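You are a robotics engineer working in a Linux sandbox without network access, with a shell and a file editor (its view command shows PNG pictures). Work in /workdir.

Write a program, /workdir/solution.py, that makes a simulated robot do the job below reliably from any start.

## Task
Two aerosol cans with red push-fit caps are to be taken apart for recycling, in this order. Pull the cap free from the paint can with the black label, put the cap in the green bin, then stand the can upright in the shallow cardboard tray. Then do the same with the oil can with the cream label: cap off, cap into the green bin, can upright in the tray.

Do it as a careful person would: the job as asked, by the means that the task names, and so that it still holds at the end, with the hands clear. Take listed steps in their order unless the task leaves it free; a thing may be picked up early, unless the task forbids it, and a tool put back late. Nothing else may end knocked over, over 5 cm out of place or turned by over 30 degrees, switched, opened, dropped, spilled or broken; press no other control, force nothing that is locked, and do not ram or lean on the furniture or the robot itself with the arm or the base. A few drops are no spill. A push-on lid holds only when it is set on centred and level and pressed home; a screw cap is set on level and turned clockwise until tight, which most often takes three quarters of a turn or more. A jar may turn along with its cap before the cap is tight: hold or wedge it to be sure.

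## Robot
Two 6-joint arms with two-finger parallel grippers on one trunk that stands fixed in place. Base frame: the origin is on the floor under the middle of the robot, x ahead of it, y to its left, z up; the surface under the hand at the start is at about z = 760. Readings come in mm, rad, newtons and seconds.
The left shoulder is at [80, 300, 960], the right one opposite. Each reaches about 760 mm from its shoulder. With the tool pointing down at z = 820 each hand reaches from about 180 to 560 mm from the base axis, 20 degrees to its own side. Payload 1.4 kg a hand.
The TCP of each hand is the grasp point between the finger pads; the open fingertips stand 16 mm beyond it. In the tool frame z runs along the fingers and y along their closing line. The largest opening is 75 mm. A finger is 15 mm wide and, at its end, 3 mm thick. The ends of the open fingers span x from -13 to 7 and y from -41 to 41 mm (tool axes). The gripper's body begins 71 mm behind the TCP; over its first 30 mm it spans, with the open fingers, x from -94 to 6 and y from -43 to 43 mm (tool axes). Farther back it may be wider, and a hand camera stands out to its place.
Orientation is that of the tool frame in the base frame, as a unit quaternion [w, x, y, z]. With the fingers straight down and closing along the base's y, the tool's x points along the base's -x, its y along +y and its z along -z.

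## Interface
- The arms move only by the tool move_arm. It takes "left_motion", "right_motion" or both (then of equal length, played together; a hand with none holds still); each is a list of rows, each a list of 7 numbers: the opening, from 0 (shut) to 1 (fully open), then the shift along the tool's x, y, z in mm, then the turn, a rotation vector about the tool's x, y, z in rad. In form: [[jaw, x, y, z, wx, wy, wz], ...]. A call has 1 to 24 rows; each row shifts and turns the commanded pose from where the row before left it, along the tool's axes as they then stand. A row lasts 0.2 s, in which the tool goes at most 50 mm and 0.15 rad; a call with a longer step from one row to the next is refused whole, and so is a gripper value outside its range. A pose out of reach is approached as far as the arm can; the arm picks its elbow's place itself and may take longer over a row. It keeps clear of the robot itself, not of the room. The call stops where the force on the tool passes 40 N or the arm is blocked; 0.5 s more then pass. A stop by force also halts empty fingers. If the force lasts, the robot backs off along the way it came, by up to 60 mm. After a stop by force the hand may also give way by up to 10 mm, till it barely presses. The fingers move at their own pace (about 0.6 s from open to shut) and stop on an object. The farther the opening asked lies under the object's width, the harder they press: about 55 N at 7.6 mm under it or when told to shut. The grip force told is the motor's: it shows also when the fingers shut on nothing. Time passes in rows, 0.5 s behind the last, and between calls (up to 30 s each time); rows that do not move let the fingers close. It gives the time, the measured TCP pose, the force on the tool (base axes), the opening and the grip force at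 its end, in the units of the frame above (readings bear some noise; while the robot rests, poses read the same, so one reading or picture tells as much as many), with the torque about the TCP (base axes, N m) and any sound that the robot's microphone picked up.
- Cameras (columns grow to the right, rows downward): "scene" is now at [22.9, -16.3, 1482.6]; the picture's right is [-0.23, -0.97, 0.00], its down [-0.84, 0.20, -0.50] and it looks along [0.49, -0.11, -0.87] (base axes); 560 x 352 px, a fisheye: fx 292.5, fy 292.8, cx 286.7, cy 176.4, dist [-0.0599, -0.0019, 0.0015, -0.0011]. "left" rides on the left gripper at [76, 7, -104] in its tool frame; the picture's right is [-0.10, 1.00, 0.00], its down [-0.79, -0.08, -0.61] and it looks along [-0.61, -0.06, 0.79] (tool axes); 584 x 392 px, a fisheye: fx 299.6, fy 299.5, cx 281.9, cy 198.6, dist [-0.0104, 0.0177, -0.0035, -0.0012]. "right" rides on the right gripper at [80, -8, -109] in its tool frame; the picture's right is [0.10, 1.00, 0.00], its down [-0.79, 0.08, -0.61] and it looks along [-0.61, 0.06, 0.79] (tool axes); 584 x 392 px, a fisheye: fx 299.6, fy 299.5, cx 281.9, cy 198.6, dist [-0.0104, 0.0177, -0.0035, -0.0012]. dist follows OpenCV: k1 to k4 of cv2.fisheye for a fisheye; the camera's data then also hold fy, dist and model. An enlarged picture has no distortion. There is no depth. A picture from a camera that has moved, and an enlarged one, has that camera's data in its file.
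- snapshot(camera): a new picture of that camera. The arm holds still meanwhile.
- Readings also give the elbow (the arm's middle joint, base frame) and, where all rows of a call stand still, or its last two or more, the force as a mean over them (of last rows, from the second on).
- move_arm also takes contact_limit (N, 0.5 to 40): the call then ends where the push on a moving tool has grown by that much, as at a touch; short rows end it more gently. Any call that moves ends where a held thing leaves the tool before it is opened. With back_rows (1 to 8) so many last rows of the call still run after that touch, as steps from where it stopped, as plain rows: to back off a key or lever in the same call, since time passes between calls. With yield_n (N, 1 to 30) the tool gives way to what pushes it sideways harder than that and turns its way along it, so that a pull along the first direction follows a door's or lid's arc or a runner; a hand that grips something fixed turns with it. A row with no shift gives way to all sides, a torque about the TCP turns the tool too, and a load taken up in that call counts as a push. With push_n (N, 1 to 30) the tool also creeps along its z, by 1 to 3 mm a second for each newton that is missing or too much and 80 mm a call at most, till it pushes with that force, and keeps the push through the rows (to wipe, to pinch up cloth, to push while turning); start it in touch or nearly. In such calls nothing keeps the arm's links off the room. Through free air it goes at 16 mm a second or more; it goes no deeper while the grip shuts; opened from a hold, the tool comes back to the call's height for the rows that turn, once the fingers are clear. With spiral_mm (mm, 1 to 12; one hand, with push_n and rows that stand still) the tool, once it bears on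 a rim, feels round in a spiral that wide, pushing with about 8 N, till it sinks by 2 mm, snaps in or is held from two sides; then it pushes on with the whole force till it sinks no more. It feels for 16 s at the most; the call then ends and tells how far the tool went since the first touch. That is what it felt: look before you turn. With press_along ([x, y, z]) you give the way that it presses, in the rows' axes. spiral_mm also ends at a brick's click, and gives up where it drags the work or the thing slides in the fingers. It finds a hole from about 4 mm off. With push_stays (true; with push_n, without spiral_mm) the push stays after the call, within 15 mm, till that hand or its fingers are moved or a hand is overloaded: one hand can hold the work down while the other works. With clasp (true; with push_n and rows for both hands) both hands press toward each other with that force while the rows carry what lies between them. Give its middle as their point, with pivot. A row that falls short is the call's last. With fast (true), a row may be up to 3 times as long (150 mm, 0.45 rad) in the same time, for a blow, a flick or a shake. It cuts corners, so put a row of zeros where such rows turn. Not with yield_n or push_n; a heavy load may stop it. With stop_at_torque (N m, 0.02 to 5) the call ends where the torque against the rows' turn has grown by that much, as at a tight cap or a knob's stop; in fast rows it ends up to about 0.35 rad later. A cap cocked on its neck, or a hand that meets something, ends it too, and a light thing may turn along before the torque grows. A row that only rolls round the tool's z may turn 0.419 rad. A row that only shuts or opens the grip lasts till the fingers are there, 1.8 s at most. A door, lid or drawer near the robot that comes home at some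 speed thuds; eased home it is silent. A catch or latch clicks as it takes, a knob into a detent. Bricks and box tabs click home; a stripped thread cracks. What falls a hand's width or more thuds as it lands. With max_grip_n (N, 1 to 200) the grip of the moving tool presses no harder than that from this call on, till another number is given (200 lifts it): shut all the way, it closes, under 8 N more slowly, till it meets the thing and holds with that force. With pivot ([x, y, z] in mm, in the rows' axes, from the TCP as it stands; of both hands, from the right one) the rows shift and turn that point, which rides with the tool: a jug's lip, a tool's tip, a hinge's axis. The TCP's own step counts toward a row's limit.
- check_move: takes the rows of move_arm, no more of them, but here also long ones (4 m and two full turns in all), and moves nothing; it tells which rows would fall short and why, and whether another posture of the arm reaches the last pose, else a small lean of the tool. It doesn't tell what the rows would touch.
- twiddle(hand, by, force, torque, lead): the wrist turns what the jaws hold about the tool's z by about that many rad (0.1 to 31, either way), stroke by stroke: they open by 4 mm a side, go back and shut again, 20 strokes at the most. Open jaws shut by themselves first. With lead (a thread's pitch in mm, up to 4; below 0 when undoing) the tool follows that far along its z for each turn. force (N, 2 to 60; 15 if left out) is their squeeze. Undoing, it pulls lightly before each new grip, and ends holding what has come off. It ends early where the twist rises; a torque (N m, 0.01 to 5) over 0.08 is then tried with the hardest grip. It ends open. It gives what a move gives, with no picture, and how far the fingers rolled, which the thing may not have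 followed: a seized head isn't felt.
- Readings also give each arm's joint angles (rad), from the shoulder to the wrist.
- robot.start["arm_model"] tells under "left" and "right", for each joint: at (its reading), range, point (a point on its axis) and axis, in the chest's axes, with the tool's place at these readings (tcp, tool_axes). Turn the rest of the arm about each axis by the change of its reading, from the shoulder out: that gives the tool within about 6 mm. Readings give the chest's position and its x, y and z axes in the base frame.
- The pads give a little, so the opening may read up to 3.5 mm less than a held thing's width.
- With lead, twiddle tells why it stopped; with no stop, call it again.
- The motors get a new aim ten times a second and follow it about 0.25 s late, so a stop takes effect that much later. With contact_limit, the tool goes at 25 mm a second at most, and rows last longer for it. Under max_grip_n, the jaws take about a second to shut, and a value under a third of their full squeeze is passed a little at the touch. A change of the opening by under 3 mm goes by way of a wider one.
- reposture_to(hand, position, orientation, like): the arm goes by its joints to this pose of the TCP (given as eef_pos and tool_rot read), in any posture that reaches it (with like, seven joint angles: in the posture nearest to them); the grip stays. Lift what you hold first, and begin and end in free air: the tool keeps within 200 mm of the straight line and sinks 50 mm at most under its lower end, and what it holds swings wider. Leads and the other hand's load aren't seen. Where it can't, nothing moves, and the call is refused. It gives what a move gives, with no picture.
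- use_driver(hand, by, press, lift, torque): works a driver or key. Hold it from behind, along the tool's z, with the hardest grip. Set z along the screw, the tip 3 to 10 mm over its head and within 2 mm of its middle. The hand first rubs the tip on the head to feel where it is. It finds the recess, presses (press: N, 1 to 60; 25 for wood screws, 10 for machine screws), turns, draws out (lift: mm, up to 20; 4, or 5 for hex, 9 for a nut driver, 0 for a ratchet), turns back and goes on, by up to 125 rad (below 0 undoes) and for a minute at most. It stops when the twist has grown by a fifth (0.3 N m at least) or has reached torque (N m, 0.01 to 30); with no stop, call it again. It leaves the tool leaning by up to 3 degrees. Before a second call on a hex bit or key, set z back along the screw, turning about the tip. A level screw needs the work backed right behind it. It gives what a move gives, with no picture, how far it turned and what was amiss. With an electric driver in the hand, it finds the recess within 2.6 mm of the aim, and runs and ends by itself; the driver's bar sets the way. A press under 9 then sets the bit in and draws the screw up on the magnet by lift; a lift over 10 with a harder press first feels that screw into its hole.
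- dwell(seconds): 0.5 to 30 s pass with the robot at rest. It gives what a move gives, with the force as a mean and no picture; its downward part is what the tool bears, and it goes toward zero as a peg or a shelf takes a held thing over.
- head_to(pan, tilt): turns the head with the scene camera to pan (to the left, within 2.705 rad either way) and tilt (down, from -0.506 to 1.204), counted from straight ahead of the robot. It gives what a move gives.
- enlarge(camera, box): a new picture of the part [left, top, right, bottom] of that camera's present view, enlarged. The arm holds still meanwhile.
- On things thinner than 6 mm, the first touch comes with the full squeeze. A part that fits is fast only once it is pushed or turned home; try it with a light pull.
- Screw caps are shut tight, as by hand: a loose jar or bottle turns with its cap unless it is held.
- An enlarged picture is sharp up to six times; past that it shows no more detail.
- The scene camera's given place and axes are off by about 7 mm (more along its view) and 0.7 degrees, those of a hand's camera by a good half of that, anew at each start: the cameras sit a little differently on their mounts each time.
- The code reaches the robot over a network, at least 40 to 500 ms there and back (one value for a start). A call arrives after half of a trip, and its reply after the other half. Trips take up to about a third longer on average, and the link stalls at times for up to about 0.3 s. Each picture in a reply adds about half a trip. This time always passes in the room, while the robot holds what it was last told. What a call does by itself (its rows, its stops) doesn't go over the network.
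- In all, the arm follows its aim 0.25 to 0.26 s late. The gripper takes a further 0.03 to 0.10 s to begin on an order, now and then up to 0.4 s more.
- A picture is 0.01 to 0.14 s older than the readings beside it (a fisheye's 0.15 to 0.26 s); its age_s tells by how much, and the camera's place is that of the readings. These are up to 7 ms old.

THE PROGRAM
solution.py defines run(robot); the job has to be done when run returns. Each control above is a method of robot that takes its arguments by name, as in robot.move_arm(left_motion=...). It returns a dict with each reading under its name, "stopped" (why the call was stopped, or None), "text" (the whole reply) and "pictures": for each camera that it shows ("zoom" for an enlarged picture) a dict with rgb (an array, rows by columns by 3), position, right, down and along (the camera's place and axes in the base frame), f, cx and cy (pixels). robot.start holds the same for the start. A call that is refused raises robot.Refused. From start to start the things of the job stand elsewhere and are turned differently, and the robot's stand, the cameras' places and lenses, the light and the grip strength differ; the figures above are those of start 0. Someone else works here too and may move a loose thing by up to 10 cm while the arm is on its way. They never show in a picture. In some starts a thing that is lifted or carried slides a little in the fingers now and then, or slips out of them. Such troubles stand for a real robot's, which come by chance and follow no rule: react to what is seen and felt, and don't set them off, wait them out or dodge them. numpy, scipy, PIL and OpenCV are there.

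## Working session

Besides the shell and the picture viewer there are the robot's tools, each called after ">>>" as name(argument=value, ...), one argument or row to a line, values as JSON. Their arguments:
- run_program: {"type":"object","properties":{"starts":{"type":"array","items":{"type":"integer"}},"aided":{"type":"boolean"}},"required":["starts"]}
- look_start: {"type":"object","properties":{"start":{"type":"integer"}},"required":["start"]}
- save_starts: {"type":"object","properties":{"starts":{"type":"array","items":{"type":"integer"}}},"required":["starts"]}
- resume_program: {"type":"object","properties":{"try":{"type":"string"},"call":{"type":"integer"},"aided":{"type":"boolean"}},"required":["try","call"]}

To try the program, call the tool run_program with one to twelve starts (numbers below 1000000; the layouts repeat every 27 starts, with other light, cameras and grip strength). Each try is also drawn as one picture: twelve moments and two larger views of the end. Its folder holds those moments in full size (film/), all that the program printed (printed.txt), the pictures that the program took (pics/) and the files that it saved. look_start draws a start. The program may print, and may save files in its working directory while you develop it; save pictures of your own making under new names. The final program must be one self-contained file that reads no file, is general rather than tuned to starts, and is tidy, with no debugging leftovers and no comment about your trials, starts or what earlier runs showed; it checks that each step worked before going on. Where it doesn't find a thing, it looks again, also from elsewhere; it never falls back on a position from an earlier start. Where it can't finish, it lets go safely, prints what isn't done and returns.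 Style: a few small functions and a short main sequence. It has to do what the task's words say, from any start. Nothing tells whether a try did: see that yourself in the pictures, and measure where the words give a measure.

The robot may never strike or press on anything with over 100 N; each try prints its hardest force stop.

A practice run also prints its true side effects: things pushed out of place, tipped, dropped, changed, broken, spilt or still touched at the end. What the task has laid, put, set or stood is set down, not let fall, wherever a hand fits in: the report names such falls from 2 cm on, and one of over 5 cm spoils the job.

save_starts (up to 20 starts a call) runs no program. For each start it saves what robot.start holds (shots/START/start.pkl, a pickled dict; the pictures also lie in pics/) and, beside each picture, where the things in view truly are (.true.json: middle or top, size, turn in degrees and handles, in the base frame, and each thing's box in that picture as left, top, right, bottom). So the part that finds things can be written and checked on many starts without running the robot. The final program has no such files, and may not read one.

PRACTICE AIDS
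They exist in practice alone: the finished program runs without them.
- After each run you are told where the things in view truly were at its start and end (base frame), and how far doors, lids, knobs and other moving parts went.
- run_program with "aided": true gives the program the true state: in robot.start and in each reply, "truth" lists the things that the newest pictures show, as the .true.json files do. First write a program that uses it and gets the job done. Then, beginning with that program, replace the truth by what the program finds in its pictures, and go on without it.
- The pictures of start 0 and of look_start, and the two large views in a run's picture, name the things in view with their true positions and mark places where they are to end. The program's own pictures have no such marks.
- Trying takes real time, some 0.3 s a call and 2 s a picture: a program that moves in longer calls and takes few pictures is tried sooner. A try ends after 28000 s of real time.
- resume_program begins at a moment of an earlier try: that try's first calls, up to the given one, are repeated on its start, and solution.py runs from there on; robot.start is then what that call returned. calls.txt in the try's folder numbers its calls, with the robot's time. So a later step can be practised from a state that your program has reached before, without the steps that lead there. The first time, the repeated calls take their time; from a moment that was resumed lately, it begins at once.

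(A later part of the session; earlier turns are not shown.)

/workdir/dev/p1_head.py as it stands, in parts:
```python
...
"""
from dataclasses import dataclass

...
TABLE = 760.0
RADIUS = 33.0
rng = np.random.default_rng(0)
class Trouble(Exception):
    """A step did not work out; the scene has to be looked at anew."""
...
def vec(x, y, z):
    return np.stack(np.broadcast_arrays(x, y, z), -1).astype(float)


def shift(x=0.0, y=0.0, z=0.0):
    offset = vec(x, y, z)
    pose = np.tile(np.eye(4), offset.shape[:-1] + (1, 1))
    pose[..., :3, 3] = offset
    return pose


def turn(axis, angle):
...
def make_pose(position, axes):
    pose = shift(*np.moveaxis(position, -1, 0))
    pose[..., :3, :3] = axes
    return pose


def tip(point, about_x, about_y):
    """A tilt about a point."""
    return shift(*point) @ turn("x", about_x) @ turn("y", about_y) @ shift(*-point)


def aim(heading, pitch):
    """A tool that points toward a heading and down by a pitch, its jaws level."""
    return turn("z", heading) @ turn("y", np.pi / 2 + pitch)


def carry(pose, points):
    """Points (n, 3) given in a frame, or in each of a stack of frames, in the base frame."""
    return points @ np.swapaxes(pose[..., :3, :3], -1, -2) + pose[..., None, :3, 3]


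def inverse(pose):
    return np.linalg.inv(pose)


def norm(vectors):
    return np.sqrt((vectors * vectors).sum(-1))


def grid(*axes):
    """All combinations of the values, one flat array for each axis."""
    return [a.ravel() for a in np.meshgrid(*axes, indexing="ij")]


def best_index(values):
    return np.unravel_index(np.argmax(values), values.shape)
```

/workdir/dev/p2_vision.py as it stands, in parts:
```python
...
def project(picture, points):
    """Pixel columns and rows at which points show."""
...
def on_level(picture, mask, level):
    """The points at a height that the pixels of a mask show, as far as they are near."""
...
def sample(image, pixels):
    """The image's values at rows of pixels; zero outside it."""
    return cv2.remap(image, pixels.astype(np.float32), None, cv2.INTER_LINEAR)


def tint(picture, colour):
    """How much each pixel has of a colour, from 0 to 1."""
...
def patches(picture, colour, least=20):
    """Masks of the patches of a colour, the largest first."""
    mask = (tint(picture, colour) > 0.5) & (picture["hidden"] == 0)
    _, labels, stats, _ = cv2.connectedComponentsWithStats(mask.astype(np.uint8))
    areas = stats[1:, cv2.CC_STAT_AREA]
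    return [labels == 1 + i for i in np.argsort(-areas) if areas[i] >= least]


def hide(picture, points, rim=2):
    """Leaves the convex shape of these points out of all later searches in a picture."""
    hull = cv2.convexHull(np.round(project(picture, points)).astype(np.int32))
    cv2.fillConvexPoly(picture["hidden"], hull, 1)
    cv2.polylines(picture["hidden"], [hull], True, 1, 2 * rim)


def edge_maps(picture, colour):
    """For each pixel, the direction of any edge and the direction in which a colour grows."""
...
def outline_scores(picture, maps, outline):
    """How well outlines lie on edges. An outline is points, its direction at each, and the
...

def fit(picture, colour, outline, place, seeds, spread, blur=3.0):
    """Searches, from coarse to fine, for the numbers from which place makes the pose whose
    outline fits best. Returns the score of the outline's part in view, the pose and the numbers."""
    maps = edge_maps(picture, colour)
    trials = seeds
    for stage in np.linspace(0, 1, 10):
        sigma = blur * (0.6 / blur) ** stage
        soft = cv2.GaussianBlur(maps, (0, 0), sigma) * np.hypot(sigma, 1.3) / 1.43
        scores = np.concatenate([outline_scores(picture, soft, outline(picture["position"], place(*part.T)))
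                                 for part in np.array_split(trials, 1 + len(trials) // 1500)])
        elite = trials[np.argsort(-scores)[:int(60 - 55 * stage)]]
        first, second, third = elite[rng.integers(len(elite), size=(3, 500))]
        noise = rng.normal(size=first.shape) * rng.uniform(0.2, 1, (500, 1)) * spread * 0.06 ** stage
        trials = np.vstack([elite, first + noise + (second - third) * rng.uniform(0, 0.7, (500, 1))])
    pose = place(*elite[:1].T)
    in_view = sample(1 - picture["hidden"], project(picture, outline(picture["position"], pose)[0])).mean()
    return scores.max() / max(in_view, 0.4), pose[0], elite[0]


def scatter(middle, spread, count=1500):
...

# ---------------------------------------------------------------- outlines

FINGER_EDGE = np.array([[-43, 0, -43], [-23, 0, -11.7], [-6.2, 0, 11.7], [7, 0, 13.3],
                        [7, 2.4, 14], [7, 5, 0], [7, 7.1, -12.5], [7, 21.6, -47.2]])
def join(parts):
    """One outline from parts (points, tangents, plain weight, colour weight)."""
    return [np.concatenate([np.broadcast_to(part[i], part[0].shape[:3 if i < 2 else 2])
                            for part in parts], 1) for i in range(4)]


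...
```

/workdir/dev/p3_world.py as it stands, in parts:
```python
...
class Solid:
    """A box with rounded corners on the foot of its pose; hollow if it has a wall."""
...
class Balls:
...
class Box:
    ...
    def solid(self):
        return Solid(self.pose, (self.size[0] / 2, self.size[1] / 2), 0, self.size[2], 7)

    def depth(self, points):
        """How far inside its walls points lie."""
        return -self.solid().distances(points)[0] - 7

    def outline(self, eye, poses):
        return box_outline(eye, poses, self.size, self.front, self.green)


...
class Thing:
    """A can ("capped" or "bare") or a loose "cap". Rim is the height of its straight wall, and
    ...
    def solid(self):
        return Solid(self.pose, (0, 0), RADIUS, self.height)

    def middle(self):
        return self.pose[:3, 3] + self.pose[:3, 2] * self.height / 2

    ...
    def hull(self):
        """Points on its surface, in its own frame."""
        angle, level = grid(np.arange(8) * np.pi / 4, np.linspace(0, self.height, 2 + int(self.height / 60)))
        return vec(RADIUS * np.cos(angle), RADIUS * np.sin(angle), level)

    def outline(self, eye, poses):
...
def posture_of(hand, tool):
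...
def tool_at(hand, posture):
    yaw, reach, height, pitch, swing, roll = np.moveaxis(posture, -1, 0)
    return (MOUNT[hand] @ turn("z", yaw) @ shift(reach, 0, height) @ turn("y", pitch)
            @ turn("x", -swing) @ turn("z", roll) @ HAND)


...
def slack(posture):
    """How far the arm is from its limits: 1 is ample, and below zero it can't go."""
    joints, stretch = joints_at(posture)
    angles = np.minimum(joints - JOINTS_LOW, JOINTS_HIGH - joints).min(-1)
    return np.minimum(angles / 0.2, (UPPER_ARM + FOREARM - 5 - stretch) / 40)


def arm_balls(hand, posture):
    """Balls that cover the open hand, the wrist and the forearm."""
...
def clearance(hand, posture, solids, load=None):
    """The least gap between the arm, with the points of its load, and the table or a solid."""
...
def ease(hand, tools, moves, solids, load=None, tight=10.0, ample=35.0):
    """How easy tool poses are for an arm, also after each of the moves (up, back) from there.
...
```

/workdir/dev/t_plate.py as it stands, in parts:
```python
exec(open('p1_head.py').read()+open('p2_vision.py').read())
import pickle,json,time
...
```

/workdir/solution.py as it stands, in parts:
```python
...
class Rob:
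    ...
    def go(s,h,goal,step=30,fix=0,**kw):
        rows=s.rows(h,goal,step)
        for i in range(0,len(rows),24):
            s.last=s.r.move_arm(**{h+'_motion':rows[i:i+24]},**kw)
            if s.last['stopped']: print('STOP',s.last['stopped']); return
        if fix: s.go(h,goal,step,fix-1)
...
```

```bash
cd /workdir/dev
python - <<'E'
s=open('p1_head.py').read()
s+='''

def search(merit, seeds, spread, rounds=5, brood=400):
    """Improves on rows of numbers in ever finer steps; returns the best merit and its row."""
    trials = seeds
    for stage in np.linspace(0, 1, rounds):
        merits = np.concatenate([merit(part, stage) for part in np.array_split(trials, 1 + len(trials) // 1500)])
        elite = trials[np.argsort(-merits)[:int(brood * (0.12 - 0.1 * stage))]]
        first, second, third = elite[rng.integers(len(elite), size=(3, brood))]
        noise = rng.normal(size=first.shape) * rng.uniform(0.2, 1, (brood, 1)) * spread * 0.06 ** stage
        trials = np.vstack([elite, first + noise + (second - third) * rng.uniform(0, 0.7, (brood, 1))])
    return merits.max(), elite[0]


def scatter(middle, spread, count=1500):
    return rng.normal(middle, spread, (count, len(spread)))
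'''
open('p1_head.py','w').write(s)
s=open('p2_vision.py').read()
a=s.index('def fit('); b=s.index('# ---------------------------------------------------------------- outlines')
s=s[:a]+'''def fit(picture, colour, outline, place, seeds, spread, blur=3.0):
    """Searches, from coarse to fine, for the numbers from which place makes the pose whose
    outline fits best. Returns the score of the outline's part in view, the pose and the numbers."""
    maps, eye, blurred = edge_maps(picture, colour), picture["position"], {}

    def merit(trials, stage):
        if stage not in blurred:
            sigma = blur * (0.6 / blur) ** stage
            blurred[stage] = cv2.GaussianBlur(maps, (0, 0), sigma) * np.hypot(sigma, 1.3) / 1.43
        unlikely = (((trials - seeds.mean(0)) / seeds.std(0)) ** 2).sum(-1)
        return outline_scores(picture, blurred[stage], outline(eye, place(*trials.T))) - 0.002 * unlikely

    score, numbers = search(merit, seeds, spread, rounds=12, brood=500)
    pose = place(*numbers[:, None])
    in_view = sample(1 - picture["hidden"], project(picture, outline(eye, pose)[0])).mean()
    return score / max(in_view, 0.4), pose[0], numbers


'''+s[b:]
open('p2_vision.py','w').write(s)
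E
cat > p4_plan.py <<'E'


# ---------------------------------------------------------------- planning

HEADINGS = turn("z", np.radians(np.arange(0, 360, 8)))
STAND_OFF = 105.0
FOOT_GRIP = shift(z=42) @ aim(0, 0)
OVER_BIN, OVER_TRAY, OVER_TABLE = 130.0, 100.0, 50.0


def grips(thing):
    """Ways to grip a thing, the best first: tool poses in its frame, for a heading of zero."""
    if thing.kind == "cap":
        ways = [(pitch, thing.height / 2) for pitch in range(-180, 180, 15)]
    elif thing.kind == "bare":
        ways = [(pitch, thing.rim - 26) for pitch in (35, 45, 25, 15)]
    elif thing.upright():
        ways = [(pitch, thing.height - 24) for pitch in (50, 40, 60, 30, 20)]
    else:
        ways = [(12, thing.rim - 28)]
    return np.array([shift(z=height) @ aim(0, np.radians(pitch)) for pitch, height in ways])


def reach(arm, poses, ways, solids, rise=OVER_TABLE):
    """Tool poses for each pose of a thing, way to grip it and heading, and the ease of each."""
    tools = poses[..., None, None, :, :] @ HEADINGS @ ways[:, None]
    moves = [(0, STAND_OFF / 2), (0, STAND_OFF), (rise / 2, 0), (rise, 0)]
    return tools, ease(arm.hand, tools, moves, solids) * (1 - 0.1 * np.arange(len(ways)) / len(ways))[:, None]


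def plan_stand(arm, points, ways, solids, rise):
    """For each point and way to grip, the best tool pose that stands a thing there, and its ease."""
    room = (np.min([solid.gap(points) for solid in solids], 0) - RADIUS - 5) / 30
    tools, eases = reach(arm, shift(*points.T), ways, solids, rise)
    tools = np.take_along_axis(tools, eases.argmax(2)[..., None, None, None], 2)[:, :, 0]
    return tools, np.minimum(eases.max(2), room[:, None])


def plan_tray(cell, arm, can, ways):
    """For each way to grip a can, the best tool pose that stands it in the tray, and its ease."""
    x, y = grid(*[np.linspace(-140, 140, 15)] * 2)
    points = carry(cell.tray.pose, vec(x, y, cell.tray.floor))
    points = points[norm(points - MOUNT[arm.hand][:3, 3]) < 820]
    if not len(points):
        return ways, np.zeros(len(ways))
    tools, eases = plan_stand(arm, points, ways, cell.solids(can), OVER_TRAY)
    away = norm(points - MOUNT[cell.other(arm).hand][:3, 3])
    best = (np.minimum(eases, 0.8) + (eases > 0.4) * away[:, None] / 1500).argmax(0)
    return tools[best, range(len(ways))], eases[best, range(len(ways))]


def plan_relay(cell, arm, taker):
    """A tool pose that stands the arm's load on the table where the taker can pick it up."""
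    thing, solids = arm.load, cell.solids(arm.load)
    x, y = grid(np.arange(200, 760, 25), np.arange(-500, 501, 25))
    points = vec(x, y, TABLE)
    points = points[(cell.table_depth(points) > 70) & (cell.bin.depth(points) < 0) & (cell.tray.depth(points) < 0)]
    points = points[np.min([solid.gap(points) for solid in solids], 0) > RADIUS + 10]
    tools, eases = plan_stand(arm, points, arm.grip[None], solids, OVER_TABLE)
    points, tools, eases = points[eases[:, 0] > 0], tools[eases > 0], eases[eases > 0]
    if not len(points):
        raise Trouble(f"no free place on the table for the {thing.name}")
    picks = plan_stand(taker, points, grips(replace(thing, pose=np.eye(4))), solids, OVER_TABLE)[1].max(1)
    both = np.minimum(eases, picks)
    return tools[np.argmax(np.minimum(both, 0.7) + (both > 0) - norm(points - arm.tool[:3, 3]) / 2000)]


def plan_bin(cell, arm, cap, grip):
    """A tool pose that puts a cap so gripped on the bin's floor, toward one end, and its ease."""
    load, solids = carry(inverse(grip), cap.hull()), [*cell.solids(cap), *cell.binned]
    moves = [(OVER_BIN * share, 0) for share in (0.3, 0.6, 1)]

    def place(x, y, lean_x, lean_y, heading):
        tools = cell.bin.pose @ shift(x, y) @ turn("x", lean_x) @ turn("y", lean_y) @ aim(heading, np.pi / 2)
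        return shift(z=cell.bin.pose[2, 3] + cell.bin.floor - carry(tools, load)[..., 2].min(-1)) @ tools

    def merit(trials, _stage):
        value = ease(arm.hand, place(*trials.T), moves, solids, load, tight=2, ample=18)
        return value + (value > 0) * abs(trials[:, 0]) / 150

    seeds = rng.uniform([-70, -35, -0.5, -0.6, 1.3], [70, 35, 0.5, 0.6, 1.85], (5000, 5))
    seeds[::2, 4] *= -1
    tool = place(*search(merit, seeds, [12, 8, 0.12, 0.12, 0.08])[1][:, None])
    return tool[0], ease(arm.hand, tool, moves, solids, load, tight=2, ample=18)[0]


def peril(cell, points):
    """How bad it would be to lose a thing at these points: high up, off the table or over the bin."""
    return (np.maximum(points[..., 2] - TABLE, 0) / 600 + np.clip((90 - cell.table_depth(points)) / 200, 0, 1)
            + 0.2 * np.clip(cell.bin.depth(points) / 70 + 1, 0, 1))


def plan_meeting(cell, carrier, way):
    """Tool poses at which the other hand can grip the carrier's load in a way, and their merit."""
    taker, solids, load = cell.other(carrier), cell.solids(carrier.load), carrier.load_points()

    def place(x, y, z, heading, skew):
        poses = shift(x, y, z) @ turn("z", heading)
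        return poses @ carrier.grip, poses @ turn("z", np.pi + skew) @ way

    def merit(trials, _stage):
        held, taken = place(*trials.T)
        value = np.ones(len(trials))
        for arm, tools, points in ((carrier, held, load), (taker, taken, None)):
            rises = tools[:, 2, 3] > np.maximum(held, taken)[:, 2, 3] - 1
            moves = [(-15, 0), (0, STAND_OFF), (70 * rises.all(), 0)]
            value[value > 0] = np.minimum(value, 1)[value > 0].clip(None, ease(arm.hand, tools[value > 0], moves, solids, points))
        good = value > 0
        first = arm_balls(carrier.hand, posture_of(carrier.hand, held[good]))
        second = arm_balls(taker.hand, posture_of(taker.hand, taken[good]))
        value[good] = np.minimum(value[good], (first.gap(second.centres) - second.radii).min(-1) / 14)
        cost = peril(cell, trials[:, :3]) + norm(held[:, :3, 3] - carrier.tool[:3, 3]) / 2000
        return np.where(value > 0, 3 + np.minimum(value, 0.8) - cost, value)

    seeds = rng.uniform([220, -300, 800, 0.3, -0.9], [650, 300, 1020, 2.3, 0.9], (6000, 5))
    seeds[:, 3] *= -SIDE[carrier.hand]
    value, numbers = search(merit, seeds, [40, 40, 20, 0.15, 0.15])
    return (value, *place(*numbers))


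def plan_aside(cell, arm, busy):
    """A tool pose near by at which an arm keeps its load upright and well clear of busy balls."""
    solids, load = cell.solids(arm.load), arm.load_points()

    def place(x, y, z, heading):
        return shift(x, y, z) @ turn("z", heading) @ arm.grip

    def merit(trials, _stage):
        tools = place(*trials.T)
        value = np.minimum(ease(arm.hand, tools, [], solids, load), ease(arm.hand, tools, [], [busy], load, 30, 70))
        cost = peril(cell, trials[:, :3]) + norm(tools[:, :3, 3] - arm.tool[:3, 3]) / 1000
        return np.where(value > 0, 3 + np.minimum(value, 0.8) - cost, value)

    seeds = rng.uniform([200, -100, 800, -1.6], [700, 650, 1050, 0.8], (3000, 4))
    return place(*search(merit, seeds * [1, SIDE[arm.hand], 1, SIDE[arm.hand]], [40, 40, 20, 0.15])[1])


def plan_route(cell, arm, goal):
    """Tool poses along a short, clear way to a goal."""
    start, end = posture_of(arm.hand, arm.tool), posture_of(arm.hand, goal)
    solids, load = [*cell.solids(arm.load), *cell.other(arm).solids()], arm.load_points()
    spread = np.tile([0.4, 150, 150, 0.4, 0.3, 0.1], 2)

    def path(bends, count):
        t = np.linspace(0, 1, count)[:, None]
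        return start + t * (end - start) + 3 * t * (1 - t) * ((1 - t) * bends[..., None, :6] + t * bends[..., None, 6:])

    def merit(bends, _stage):
        postures = path(bends, 22)
        tools = tool_at(arm.hand, postures)
        gaps = clearance(arm.hand, postures, solids, load)
        cost = (norm(np.diff(tools[..., :3, 3], axis=1)).sum(1) / 1000 + 0.02 * ((bends / spread) ** 2).sum(1)
                + (np.maximum(55 - gaps, 0) ** 2).mean(1) / 500 + np.maximum(25 - gaps, 0).max(1) / 10
                + 5 * np.maximum(0.25 - slack(postures), 0).max(1))
        if arm.load:
            cost += peril(cell, tools[..., :3, 3]).mean(1)
        return -cost

    seeds = scatter(np.tile([0, -30, 100, 0, 0, 0], 2), spread, 300) * rng.uniform(0, 1.3, (300, 1))
    postures = path(search(merit, seeds, spread / 2, rounds=5, brood=100)[1], 60)
    gaps = clearance(arm.hand, postures, solids, load)
    if gaps.min() < min(8, gaps[0] - 4):
        raise Trouble(f"no clear way for the {arm.hand} arm")
    return tool_at(arm.hand, postures)
E
sed -i 's/^from dataclasses import dataclass$/from dataclasses import dataclass, replace/' p1_head.py
cat > p5_robot.py <<'E'


# ---------------------------------------------------------------- the robot

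class Arm:
    """One arm: its readings, its commanded pose, and its load with the tool's pose on it."""

    def __init__(self, cell, hand):
        self.cell, self.hand = cell, hand
        self.jaw, self.load, self.grip = 1.0, None, None
        self.lens_shift, self.lens_score = np.zeros(3), 0.0
        self.read(cell.robot.start)
        self.command = self.tool

    def read(self, reply):
        axes = Rotation.from_quat(np.roll(reply[f"{self.hand}_tool_rot"], -1)).as_matrix()
        self.tool = make_pose(np.array(reply[f"{self.hand}_eef_pos"]), axes)
        self.opening = reply[f"{self.hand}_opening"]
        if self.load:
            self.load.pose = self.tool @ inverse(self.grip)

    def load_points(self):
        return carry(inverse(self.grip), self.load.hull()) if self.load else None

    def solids(self):
        return [arm_balls(self.hand, posture_of(self.hand, self.tool))] + ([self.load.solid()] if self.load else [])

    def holds_foot(self):
        return self.grip is FOOT_GRIP

    def send(self, steps):
        """Runs steps of the commanded pose as the rows of one call."""
        rows = np.c_[np.full(len(steps), self.jaw), steps[:, :3, 3], Rotation.from_matrix(steps[:, :3, :3]).as_rotvec()]
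        for step in steps:
            self.command = self.command @ step
        reply = self.cell.call("move_arm", **{f"{self.hand}_motion": rows.tolist()})
        if reply["stopped"]:
            self.command = self.tool
            raise Trouble(f"the {self.hand} arm stopped: {reply['stopped']}")

    def steer(self, commands, pace=46.0):
        """Takes the commanded pose through poses, starting and ending gently; pace is mm a row."""
        poses = np.array([self.command, *commands])
        turns = Rotation.from_matrix(poses[:, :3, :3])
        rows = np.maximum(norm(np.diff(poses[:, :3, 3], axis=0)), 330 * (turns[:-1].inv() * turns[1:]).magnitude()) / pace
        marks = np.r_[0, np.cumsum(rows + 1e-6)]
        calls = int(marks[-1] / 15) + 1
        share = np.linspace(0, 1, int(1.5 * marks[-1] / calls) + 2)
        for call in range(calls):
            at = np.minimum((call + share * share * (3 - 2 * share)) / calls, 1) * marks[-1]
            positions = np.stack([np.interp(at, marks, poses[:, i, 3]) for i in range(3)], -1)
            path = make_pose(positions, Slerp(marks, turns)(at).as_matrix())
            self.send(inverse(path[:-1]) @ path[1:])

    def follow(self, tools, pace=30.0):
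        """Takes the tool through poses, with the command as far off them as it now has to be."""
        tools = np.array(tools)
        self.steer(make_pose(tools[:, :3, 3] + self.command[:3, 3] - self.tool[:3, 3],
                             self.command[:3, :3] @ self.tool[:3, :3].T @ tools[:, :3, :3]), pace)

    def settle(self, goal, within=1.5):
        """Goes straight to a pose and takes up what the soft joints leave."""
        for _ in range(4):
            self.follow([goal])
            if norm(goal[:3, 3] - self.tool[:3, 3]) < within and abs(goal - self.tool)[:3, :3].max() < within / 80:
                return

    def travel(self, goal):
        self.follow(plan_route(self.cell, self, goal)[1:], 34.0 if self.load else 46.0)
        self.settle(goal, within=6)

    def take(self, thing, grip):
        """Shuts the fingers on a thing and checks the grip by its width."""
        self.jaw = 0.0
        self.send(shift(z=[0]))
        if self.opening < (42 if thing.kind == "cap" else 62):
            self.let_go()
            raise Trouble(f"the {self.hand} hand missed the {thing.name}")
        self.load, self.grip = thing, grip
        thing.pose = self.tool @ inverse(grip)

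    def let_go(self):
        self.jaw, self.load, self.grip = 1.0, None, None
        self.send(shift(z=[0]))

    def look(self):
        """A picture of the hand's camera, placed by the fingers in it, with the hand left out."""
        self.cell.call("dwell", seconds=0.5)
        picture = self.cell.snapshot(self.hand)
        if self.jaw == 1 and self.lens_score < 1.0:
            score, _, numbers = fit(picture, "dark", finger_outline, lambda x, y, z: self.tool @ shift(-x, -y, -z),
                                    scatter(0, [3.5, 2.5, 4], 600), 1.5)
            if score > max(self.lens_score, 0.6):
                self.lens_shift, self.lens_score = numbers, score
        picture["position"] = picture["position"] + self.tool[:3, :3] @ self.lens_shift
        finger = np.vstack([FINGER_EDGE, [[7, 26, -64], [7, 0, -64]]]) + [0, self.opening / 2, 0]
        for side in (1, -1):
            hide(picture, carry(self.tool, finger * [1, side, 1]))
        hide(picture, carry(self.tool, vec(*grid([7, -60], np.linspace(-62, 62, 7), [-57, -100]))))
        return picture


class Cell:
    """The robot and all that it knows of its surroundings."""

    def __init__(self, robot):
        self.robot = robot
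        self.arms = [Arm(self, hand) for hand in SIDE]
        self.bin = Box("green bin", (235, 150, 125), front=65, floor=4, green=True)
        self.tray = Box("tray", (385, 385, 72), front=72, floor=7, green=False)
        self.jobs = [(Thing("paint can", "capped", 147, 199, True), Thing("paint can's cap", "cap", 46, 51, True)),
                     (Thing("oil can", "capped", 130, 176, False), Thing("oil can's cap", "cap", 41, 46, True))]
        self.table, self.binned, self.scene_shift, self.heard = None, [], np.zeros(3), ""

    def call(self, control, **arguments):
        """Uses a control that gives readings, and notices a load that is gone."""
        try:
            reply = getattr(self.robot, control)(**arguments)
        except self.robot.Refused as refusal:
            raise Trouble(f"{control} was refused: {refusal}") from refusal
        self.heard += "".join(line for line in reply["text"].splitlines() if "heard" in line)
        for arm in self.arms:
            arm.read(reply)
        for arm in self.arms:
            if arm.load and arm.opening < 35:
                thing, arm.load, arm.grip, arm.command = arm.load, None, None, arm.tool
                raise Trouble(f"the {thing.name} slipped out of the {arm.hand} hand")
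        return reply

    def snapshot(self, camera):
        picture = dict(self.robot.snapshot(camera=camera)["pictures"][camera])
        picture["position"] = np.array(picture["position"]) + (self.scene_shift if camera == "scene" else 0)
        picture["hidden"] = np.zeros(picture["rgb"].shape[:2], np.float32)
        return picture

    def other(self, arm):
        return self.arms[arm is self.arms[0]]

    def carriers(self, thing):
        return [arm for arm in self.arms if arm.load is thing]

    def loose_things(self):
        """The cans, and the caps that are off but not in the bin, unless a hand holds them."""
        things = [can for can, _ in self.jobs] + [cap for can, cap in self.jobs if can.kind == "bare" and not cap.done]
        return [thing for thing in things if not self.carriers(thing)]

    def solids(self, but=None):
        """What stands on the table, but for one thing; all of the room there while some is unseen."""
        things = [self.bin, self.tray, *[thing for thing in self.loose_things() if thing is not but]]
        if any(thing.pose is None for thing in things):
            return [Solid(shift(z=TABLE), (2000, 2000), 0, 200)]
        return [thing.solid() for thing in things]

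    def table_depth(self, points):
        """How far inside the table's edge points lie."""
        return -(points[..., :2] @ self.table[:, :2].T + self.table[:, 2]).max(-1)
E
cat > p6_see.py <<'E'


# ---------------------------------------------------------------- looking

PARKED = np.array([1.55, 200, 270, 2.3, 0, 0])
REACHING = np.array([0.0, 380, 270, 2.1, 0, 0])
VIEWS = [(PARKED, 0.0), (REACHING, 0.7), (REACHING, -0.7), (PARKED, 0.6), (PARKED, -0.6)]
SEEN = {"capped": 0.55, "bare": 0.3, "cap": 0.6}


def standing(x, y, yaw=0.0):
    return shift(x, y, TABLE) @ turn("z", yaw)


def find_box(picture, box, points):
    """Finds a box near its last place, or else round any of these points."""
    colour, least = ("green", 0.45) if box.green else ("dark", 0.28)
    score = 0
    if box.pose is not None:
        seeds = scatter([*box.pose[:2, 3], np.arctan2(box.pose[1, 0], box.pose[0, 0])], [12, 12, 0.04])
        score, pose, _ = fit(picture, colour, box.outline, standing, seeds, [6, 6, 0.03], blur=2)
    if score < least and len(points):
        fits = []
        for yaw in np.arange(0, 2 * np.pi if box.green else np.pi / 2, np.pi / 4 if box.green else np.pi / 16):
            count = 500 if box.green else 3000
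            seeds = np.c_[points[rng.integers(len(points), size=count), :2], rng.normal(yaw, 0.2 if box.green else 0.06, count)]
            fits.append(fit(picture, colour, box.outline, standing, seeds, [14, 14, 0.06], blur=4))
        score, pose, _ = max(fits, key=lambda found: found[0])
    if score >= least:
        box.pose = pose
    return score >= least


def find_boxes(cell, picture):
    """Finds the table's edge, the bin and the tray; tells whether all were there."""
    brown, green = patches(picture, "brown", 5000), patches(picture, "green", 300)
    if not brown:
        return False
    table = on_level(picture, brown[0], TABLE)
    if cell.table is None:
        cell.table = ConvexHull(table[:, :2]).equations
    greens = np.vstack([np.zeros((0, 3)), *[on_level(picture, patch, TABLE + 70) for patch in green[:2]]])
    return all([find_box(picture, cell.bin, greens[cell.table_depth(greens) > 0]),
                find_box(picture, cell.tray, table[cell.table_depth(table) > 120])])


def label_fits(picture, thing, pose):
    """Whether the thing is red under its rim just where it should be."""
    eye = carry(inverse(pose), picture["position"][None])[0]
    angle, level = grid(np.arctan2(eye[1], eye[0]) + np.linspace(-0.8, 0.8, 7), thing.rim - np.array([8, 12, 16]))
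    points = carry(pose[None], vec(RADIUS * np.cos(angle), RADIUS * np.sin(angle), level))
    return (sample(tint(picture, "red"), project(picture, points)).mean() > 0.4) == thing.banded


def find_thing(cell, picture, thing, anywhere):
    """Finds a thing as it last stood; with anywhere, also standing or lying at any red patch."""
    def lying(x, y, yaw):
        return shift(x, y, TABLE + RADIUS + 2) @ turn("z", yaw) @ turn("y", np.pi / 2) @ shift(z=-thing.rim / 2)

    searches = []
    if thing.pose is not None:
        searches.append((standing, scatter(thing.pose[:2, 3], [40, 40] if anywhere else [10, 10], 600), [8, 8]))
    for patch in patches(picture, "red") if anywhere else []:
        red_at = 25 if thing.kind == "cap" else thing.rim if thing.banded or thing.kind == "capped" else 15
        upright, flat = on_level(picture, patch, TABLE + red_at), on_level(picture, patch, TABLE + RADIUS)
        if len(upright) and cell.table_depth(upright.mean(0)) > -40:
            searches.append((standing, scatter(upright.mean(0)[:2], [30, 30], 600), [8, 8]))
        if len(flat) and cell.table_depth(flat.mean(0)) > -40 and thing.pose is not None:
            searches.append((lying, scatter([*flat.mean(0)[:2], 0], [thing.rim / 3, thing.rim / 3, 3], 4000), [8, 8, 0.15]))
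    fits = [fit(picture, "red", thing.outline, *found, blur=2.5) for found in searches]
    fits = [found for found in fits if found[0] > SEEN[thing.kind] and label_fits(picture, thing, found[1])]
    if fits:
        thing.pose = max(fits, key=lambda found: found[0])[1]
        hide(picture, carry(thing.pose, thing.hull()))
    return bool(fits)


def look_round(cell, pan=0.0):
    """A picture of the scene camera, with the arms' loads left out."""
    cell.call("head_to", pan=pan, tilt=0.9)
    cell.call("dwell", seconds=0.5)
    picture = cell.snapshot("scene")
    for arm in cell.arms:
        if arm.load:
            hide(picture, carry(arm.load.pose, arm.load.hull()), rim=6)
    return picture


def park(arm, posture=PARKED):
    goal = tool_at(arm.hand, posture * [SIDE[arm.hand], 1, 1, 1, 1, 1])
    if norm(goal[:3, 3] - arm.tool[:3, 3]) > 30:
        arm.travel(goal)


def survey(cell):
    """Finds the boxes and all loose things, from as many views as it takes."""
    missing, boxes_seen = cell.loose_things(), False
    for posture, pan in VIEWS:
        for arm in cell.arms:
            if not arm.load:
                park(arm, posture)
        picture = look_round(cell, pan)
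        boxes_seen = boxes_seen or find_boxes(cell, picture)
        if cell.table is None:
            continue
        for anywhere in (False, True):
            for thing in cell.loose_things():
                if thing not in missing:
                    hide(picture, carry(thing.pose, thing.hull()))
                elif find_thing(cell, picture, thing, anywhere):
                    missing.remove(thing)
                    thing.done = thing.done and thing.upright() and cell.tray.depth(thing.middle()) > 0
        if boxes_seen and not missing:
            return
    raise Trouble("can't find the " + " or the ".join([thing.name for thing in missing] or ["bin or the tray"]))


def sight(arm, thing, pose, grip, doubt):
    """The pose of a thing that should be near a pose, as the hand's camera sees it."""
    def place(x, y, z, about_x, about_y):
        return pose @ shift(x, y, z) @ tip(grip[:3, 3], about_x, about_y)

    spread = np.array([doubt, doubt, 0.7 * doubt, 0.02 + doubt / 400, 0.02 + doubt / 400])
    score, seen, _ = fit(arm.look(), "red", thing.outline, place, scatter(0, spread, 3000), spread / 2, blur=2 + doubt / 3)
    if score < SEEN[thing.kind]:
        raise Trouble(f"the {thing.name} is not where it was")
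    return seen


def sight_bin(cell, arm):
    """Places the bin, and with it the scene camera, as a hand over it sees it."""
    def place(x, y, z, yaw, about_x, about_y):
        return tip(arm.tool[:3, 3], about_x, about_y) @ shift(x, y, z) @ cell.bin.pose @ turn("z", yaw)

    picture, spread = arm.look(), np.array([12, 12, 6, 0.04, 0.03, 0.03])
    hide(picture, carry(arm.load.pose, arm.load.hull()), rim=6)
    score, _, numbers = fit(picture, "green", cell.bin.outline, place, scatter(0, spread, 4000), spread / 2, blur=7)
    if score < 0.3:
        raise Trouble("the bin is not where it was")
    cell.scene_shift[:2] += numbers[:2]
    return shift(*numbers[:3]) @ cell.bin.pose @ turn("z", numbers[3])


def sight_caps(cell, arm):
    """The points in the bin at which the hand's camera sees something red."""
    picture = arm.look()
    points = on_level(picture, (tint(picture, "red") > 0.5) & (picture["hidden"] == 0), TABLE + 40)
    return points[cell.bin.depth(points) > 0]
E
cat > p7_steps.py <<'E'


# ---------------------------------------------------------------- the steps

def grasp(arm, thing, tool, grip):
    """Comes up to a thing, corrects the aim by the hand's camera and takes hold."""
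    pose = tool @ inverse(grip)
    arm.travel(tool @ shift(z=-STAND_OFF))
    pose = sight(arm, thing, pose, grip, doubt=14)
    for _ in range(3):
        arm.settle(pose @ grip @ shift(z=-45))
        pose = sight(arm, thing, pose, grip, doubt=4)
        miss = (inverse(arm.tool) @ pose @ grip)[:2, 3]
        if np.all(abs(miss) < [5, 2.5]):
            break
    arm.settle(pose @ grip @ shift(z=-22))
    arm.settle(pose @ grip)
    arm.take(thing, grip)


def goal_ease(cell, arm, thing, ways):
    """For each way to grip a thing, how well an arm can then bring it, or its cap, to its place."""
    if thing.kind == "bare":
        return plan_tray(cell, arm, thing, ways)[1]
    cap = cell.jobs[0][1]
    return np.full(len(ways), plan_bin(cell, arm, cap, shift(z=cap.height / 2) @ aim(0, 0.8))[1])


def pick_up(cell, thing):
    """Lifts a thing with the free hand that suits it and its goal best."""
    ways, plans = grips(thing), []
    for arm in cell.arms:
        tools, eases = reach(arm, thing.pose, ways, cell.solids(thing))
        if not arm.load and eases.max() > 0:
            onward = np.clip(goal_ease(cell, arm, thing, ways), 0, 0.6)[:, None]
            merits = (eases > 0) * (np.minimum(eases, 0.3) * 4 + eases + 3 * onward)
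            best = best_index(merits)
            plans.append((merits[best], arm, tools[best], ways[best[0]]))
    if not plans:
        raise Trouble(f"no free hand can grip the {thing.name}")
    _, arm, tool, grip = max(plans, key=lambda plan: plan[0])
    grasp(arm, thing, tool, grip)
    arm.follow([shift(z=OVER_TABLE + 15) @ arm.tool])
    return arm


def join_hands(cell, carrier, ways):
    """Brings the carrier's load to the other hand, which grips it in the first way that it can."""
    taker = cell.other(carrier)
    for way in ways:
        merit, held, taken = plan_meeting(cell, carrier, way)
        if merit > 0:
            park(taker)
            carrier.travel(held)
            return grasp(taker, carrier.load, carrier.tool @ inverse(held) @ taken, way)
    raise Trouble(f"the hands can't meet at the {carrier.load.name}")


def pull_cap(cell, can, cap):
    """Pulls the cap along the can's axis till it is clear of the nozzle."""
    holder, puller = sorted(cell.arms, key=lambda arm: arm.grip[2, 3])
    axis, relaxed, cell.heard = can.pose[:3, 2].copy(), puller.command, ""
    apart = (puller.tool - holder.tool)[:3, 3] @ axis
    for _ in range(10):
        puller.steer([shift(*20 * axis) @ puller.command], pace=10)
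        gained = (puller.tool - holder.tool)[:3, 3] @ axis - apart
        if can.kind == "capped" and ("pop" in cell.heard or gained > 45):
            puller.load, puller.grip = cap, shift(z=cap.height - can.height) @ puller.grip
            can.kind, can.height = "bare", can.rim + 32
        if gained > 65:
            return
    puller.steer([relaxed])
    raise Trouble(f"the {can.name}'s cap does not come off")


def hand_over(cell, giver):
    """The other hand takes a bare can by its top, and the giver lets go of its foot."""
    can, taker = giver.load, cell.other(giver)
    if not taker.load:
        ways = grips(can)
        join_hands(cell, giver, ways[np.argsort(-np.clip(goal_ease(cell, taker, can, ways), 0, 1), kind="stable")])
    level = giver.tool
    taker.steer([shift(z=15) @ taker.command])
    giver.steer([level])
    giver.let_go()
    giver.follow([shift(z=-10) @ level @ shift(z=-STAND_OFF)])
    return taker


def set_down(arm, goal):
    """Lowers the load toward a tool pose till it rests on something, and lets go."""
    for step in range(16):
        height = arm.tool[2, 3] - goal[2, 3]
        down = np.clip(height - 12, 7, 24)
        arm.follow([shift(z=height - down) @ goal])
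        if step and height - (arm.tool[2, 3] - goal[2, 3]) < 0.4 * down or height < -25:
            break
    height = arm.tool[2, 3] - goal[2, 3]
    if abs(height) > 20:
        arm.follow([shift(z=OVER_TRAY) @ goal])
        raise Trouble(f"the {arm.load.name} did not come to rest where it should")
    arm.steer([shift(z=-2) @ arm.tool])
    arm.let_go()


def stand(arm, goal, rise):
    """Stands the load down at a tool pose and draws the hand back."""
    arm.travel(shift(z=rise) @ goal)
    set_down(arm, goal)
    arm.follow([arm.tool @ shift(z=-STAND_OFF)])


def make_room(cell, arm, tools):
    """Gets the other arm out of the way of these tool poses."""
    other, balls = cell.other(arm), arm_balls(arm.hand, posture_of(arm.hand, tools))
    if other.load:
        other.travel(plan_aside(cell, other, Balls(balls.centres.reshape(-1, 3), np.tile(balls.radii, len(tools)))))
    else:
        park(other)


def relay(cell, arm, taker):
    """Stands the arm's load on the table for the taker."""
    goal = plan_relay(cell, arm, taker)
    make_room(cell, arm, shift(z=[0, OVER_TABLE]) @ goal)
    stand(arm, goal, OVER_TABLE)


def put_in_bin(cell, arm, goal):
    """Sets the held cap on the bin's floor and checks that it is there."""
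    cap = arm.load
    make_room(cell, arm, shift(z=[0, OVER_BIN, OVER_BIN + 50]) @ goal)
    arm.travel(shift(z=OVER_BIN) @ goal)
    seen = sight_bin(cell, arm)
    goal, cell.bin.pose = seen @ inverse(cell.bin.pose) @ goal, shift(z=TABLE - seen[2, 3]) @ seen
    arm.settle(shift(z=OVER_BIN) @ goal, within=3)
    set_down(arm, goal)
    arm.follow([shift(z=OVER_BIN) @ goal])
    points = sight_caps(cell, arm)
    if np.sum(norm(points - cap.middle()) < 70) < 200:
        raise Trouble(f"the {cap.name} does not show in the bin")
    points = points[rng.integers(len(points), size=60)]
    cap.done, cell.binned = True, [Balls(points, np.full(len(points), 6.0))]


def uncap(cell, can, cap):
    """Takes the cap off, after passing the can on if only the other hand reaches the bin."""
    arm = (cell.carriers(can) or [pick_up(cell, can)])[0]
    other = cell.other(arm)
    if not other.load and not arm.holds_foot():
        if arm.grip[2, 3] < can.rim:
            return relay(cell, arm, arm)
        own = goal_ease(cell, arm, can, [None])[0]
        if own < 0.2 and goal_ease(cell, other, can, [None])[0] > own + 0.1:
            return relay(cell, arm, other)
    if not other.load:
        join_hands(cell, arm, grips(can) if arm.holds_foot() else [FOOT_GRIP])
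    return pull_cap(cell, can, cap)


def bin_cap(cell, cap):
    arm = (cell.carriers(cap) or [pick_up(cell, cap)])[0]
    goal, easy = plan_bin(cell, arm, cap, arm.grip)
    if easy > 0:
        put_in_bin(cell, arm, goal)
    else:
        relay(cell, arm, cell.other(arm))


def stand_in_tray(cell, can):
    arms = cell.carriers(can) or [pick_up(cell, can)]
    arm = min(arms, key=lambda each: each.grip[2, 3])
    if arm.holds_foot():
        arm = hand_over(cell, arm)
    park(cell.other(arm))
    find_box(look_round(cell), cell.tray, [])
    (goal,), (easy,) = plan_tray(cell, arm, can, arm.grip[None])
    if easy < 0.25 and goal_ease(cell, cell.other(arm), can, grips(replace(can, pose=np.eye(4)))).max() > easy + 0.1:
        relay(cell, arm, cell.other(arm))
    elif easy > 0:
        stand(arm, goal, OVER_TRAY)
        can.done = True
    else:
        relay(cell, arm, arm)


def recycle(cell, can, cap):
    """Takes one can through its steps, from wherever it has got to."""
    for _ in range(10):
        if can.kind == "capped":
            uncap(cell, can, cap)
        elif not cap.done:
            bin_cap(cell, cap)
        elif not can.done:
            stand_in_tray(cell, can)


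def withdraw(cell, arm):
    """Opens an empty hand and draws it up or back, whichever way is clearest."""
    if arm.jaw < 1:
        arm.let_go()
    ups, backs = grid([0, 50, 110], [0, 50, 100])
    shares = np.linspace(0.25, 1, 4)[:, None]
    tools = shift(z=shares * ups) @ arm.tool @ shift(z=-shares * backs)
    postures = posture_of(arm.hand, tools)
    gaps = clearance(arm.hand, postures, [*cell.solids(), *cell.other(arm).solids()])
    merits = np.minimum(gaps, 40).mean(0) - (ups + backs) / 50 - 1000 * (slack(postures).min(0) < 0)
    arm.follow([tools[-1, merits.argmax()]])


def unfinished(cell):
    return [(can, cap) for can, cap in cell.jobs if not (can.done and cap.done)]


def run(robot):
    cell = Cell(robot)
    for _ in range(8):
        try:
            cell.call("dwell", seconds=1.0)
            for arm in cell.arms:
                if not arm.load:
                    withdraw(cell, arm)
            survey(cell)
            if not unfinished(cell):
                return print("Both caps are in the bin and both cans stand in the tray.")
            recycle(cell, *unfinished(cell)[0])
        except Trouble as trouble:
            print(trouble)
    return print("Not done")
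E
cat > mk.sh <<'E'
#!/bin/bash
# ./mk.sh [extra debug parts]
cd /workdir/dev; cat p[1-7]_*.py "$@" > ../solution.py; python -c "import ast;ast.parse(open('../solution.py').read())"; wc -l ../solution.py
E
chmod +x mk.sh; ./mk.sh
```

```text
1176 ../solution.py
```

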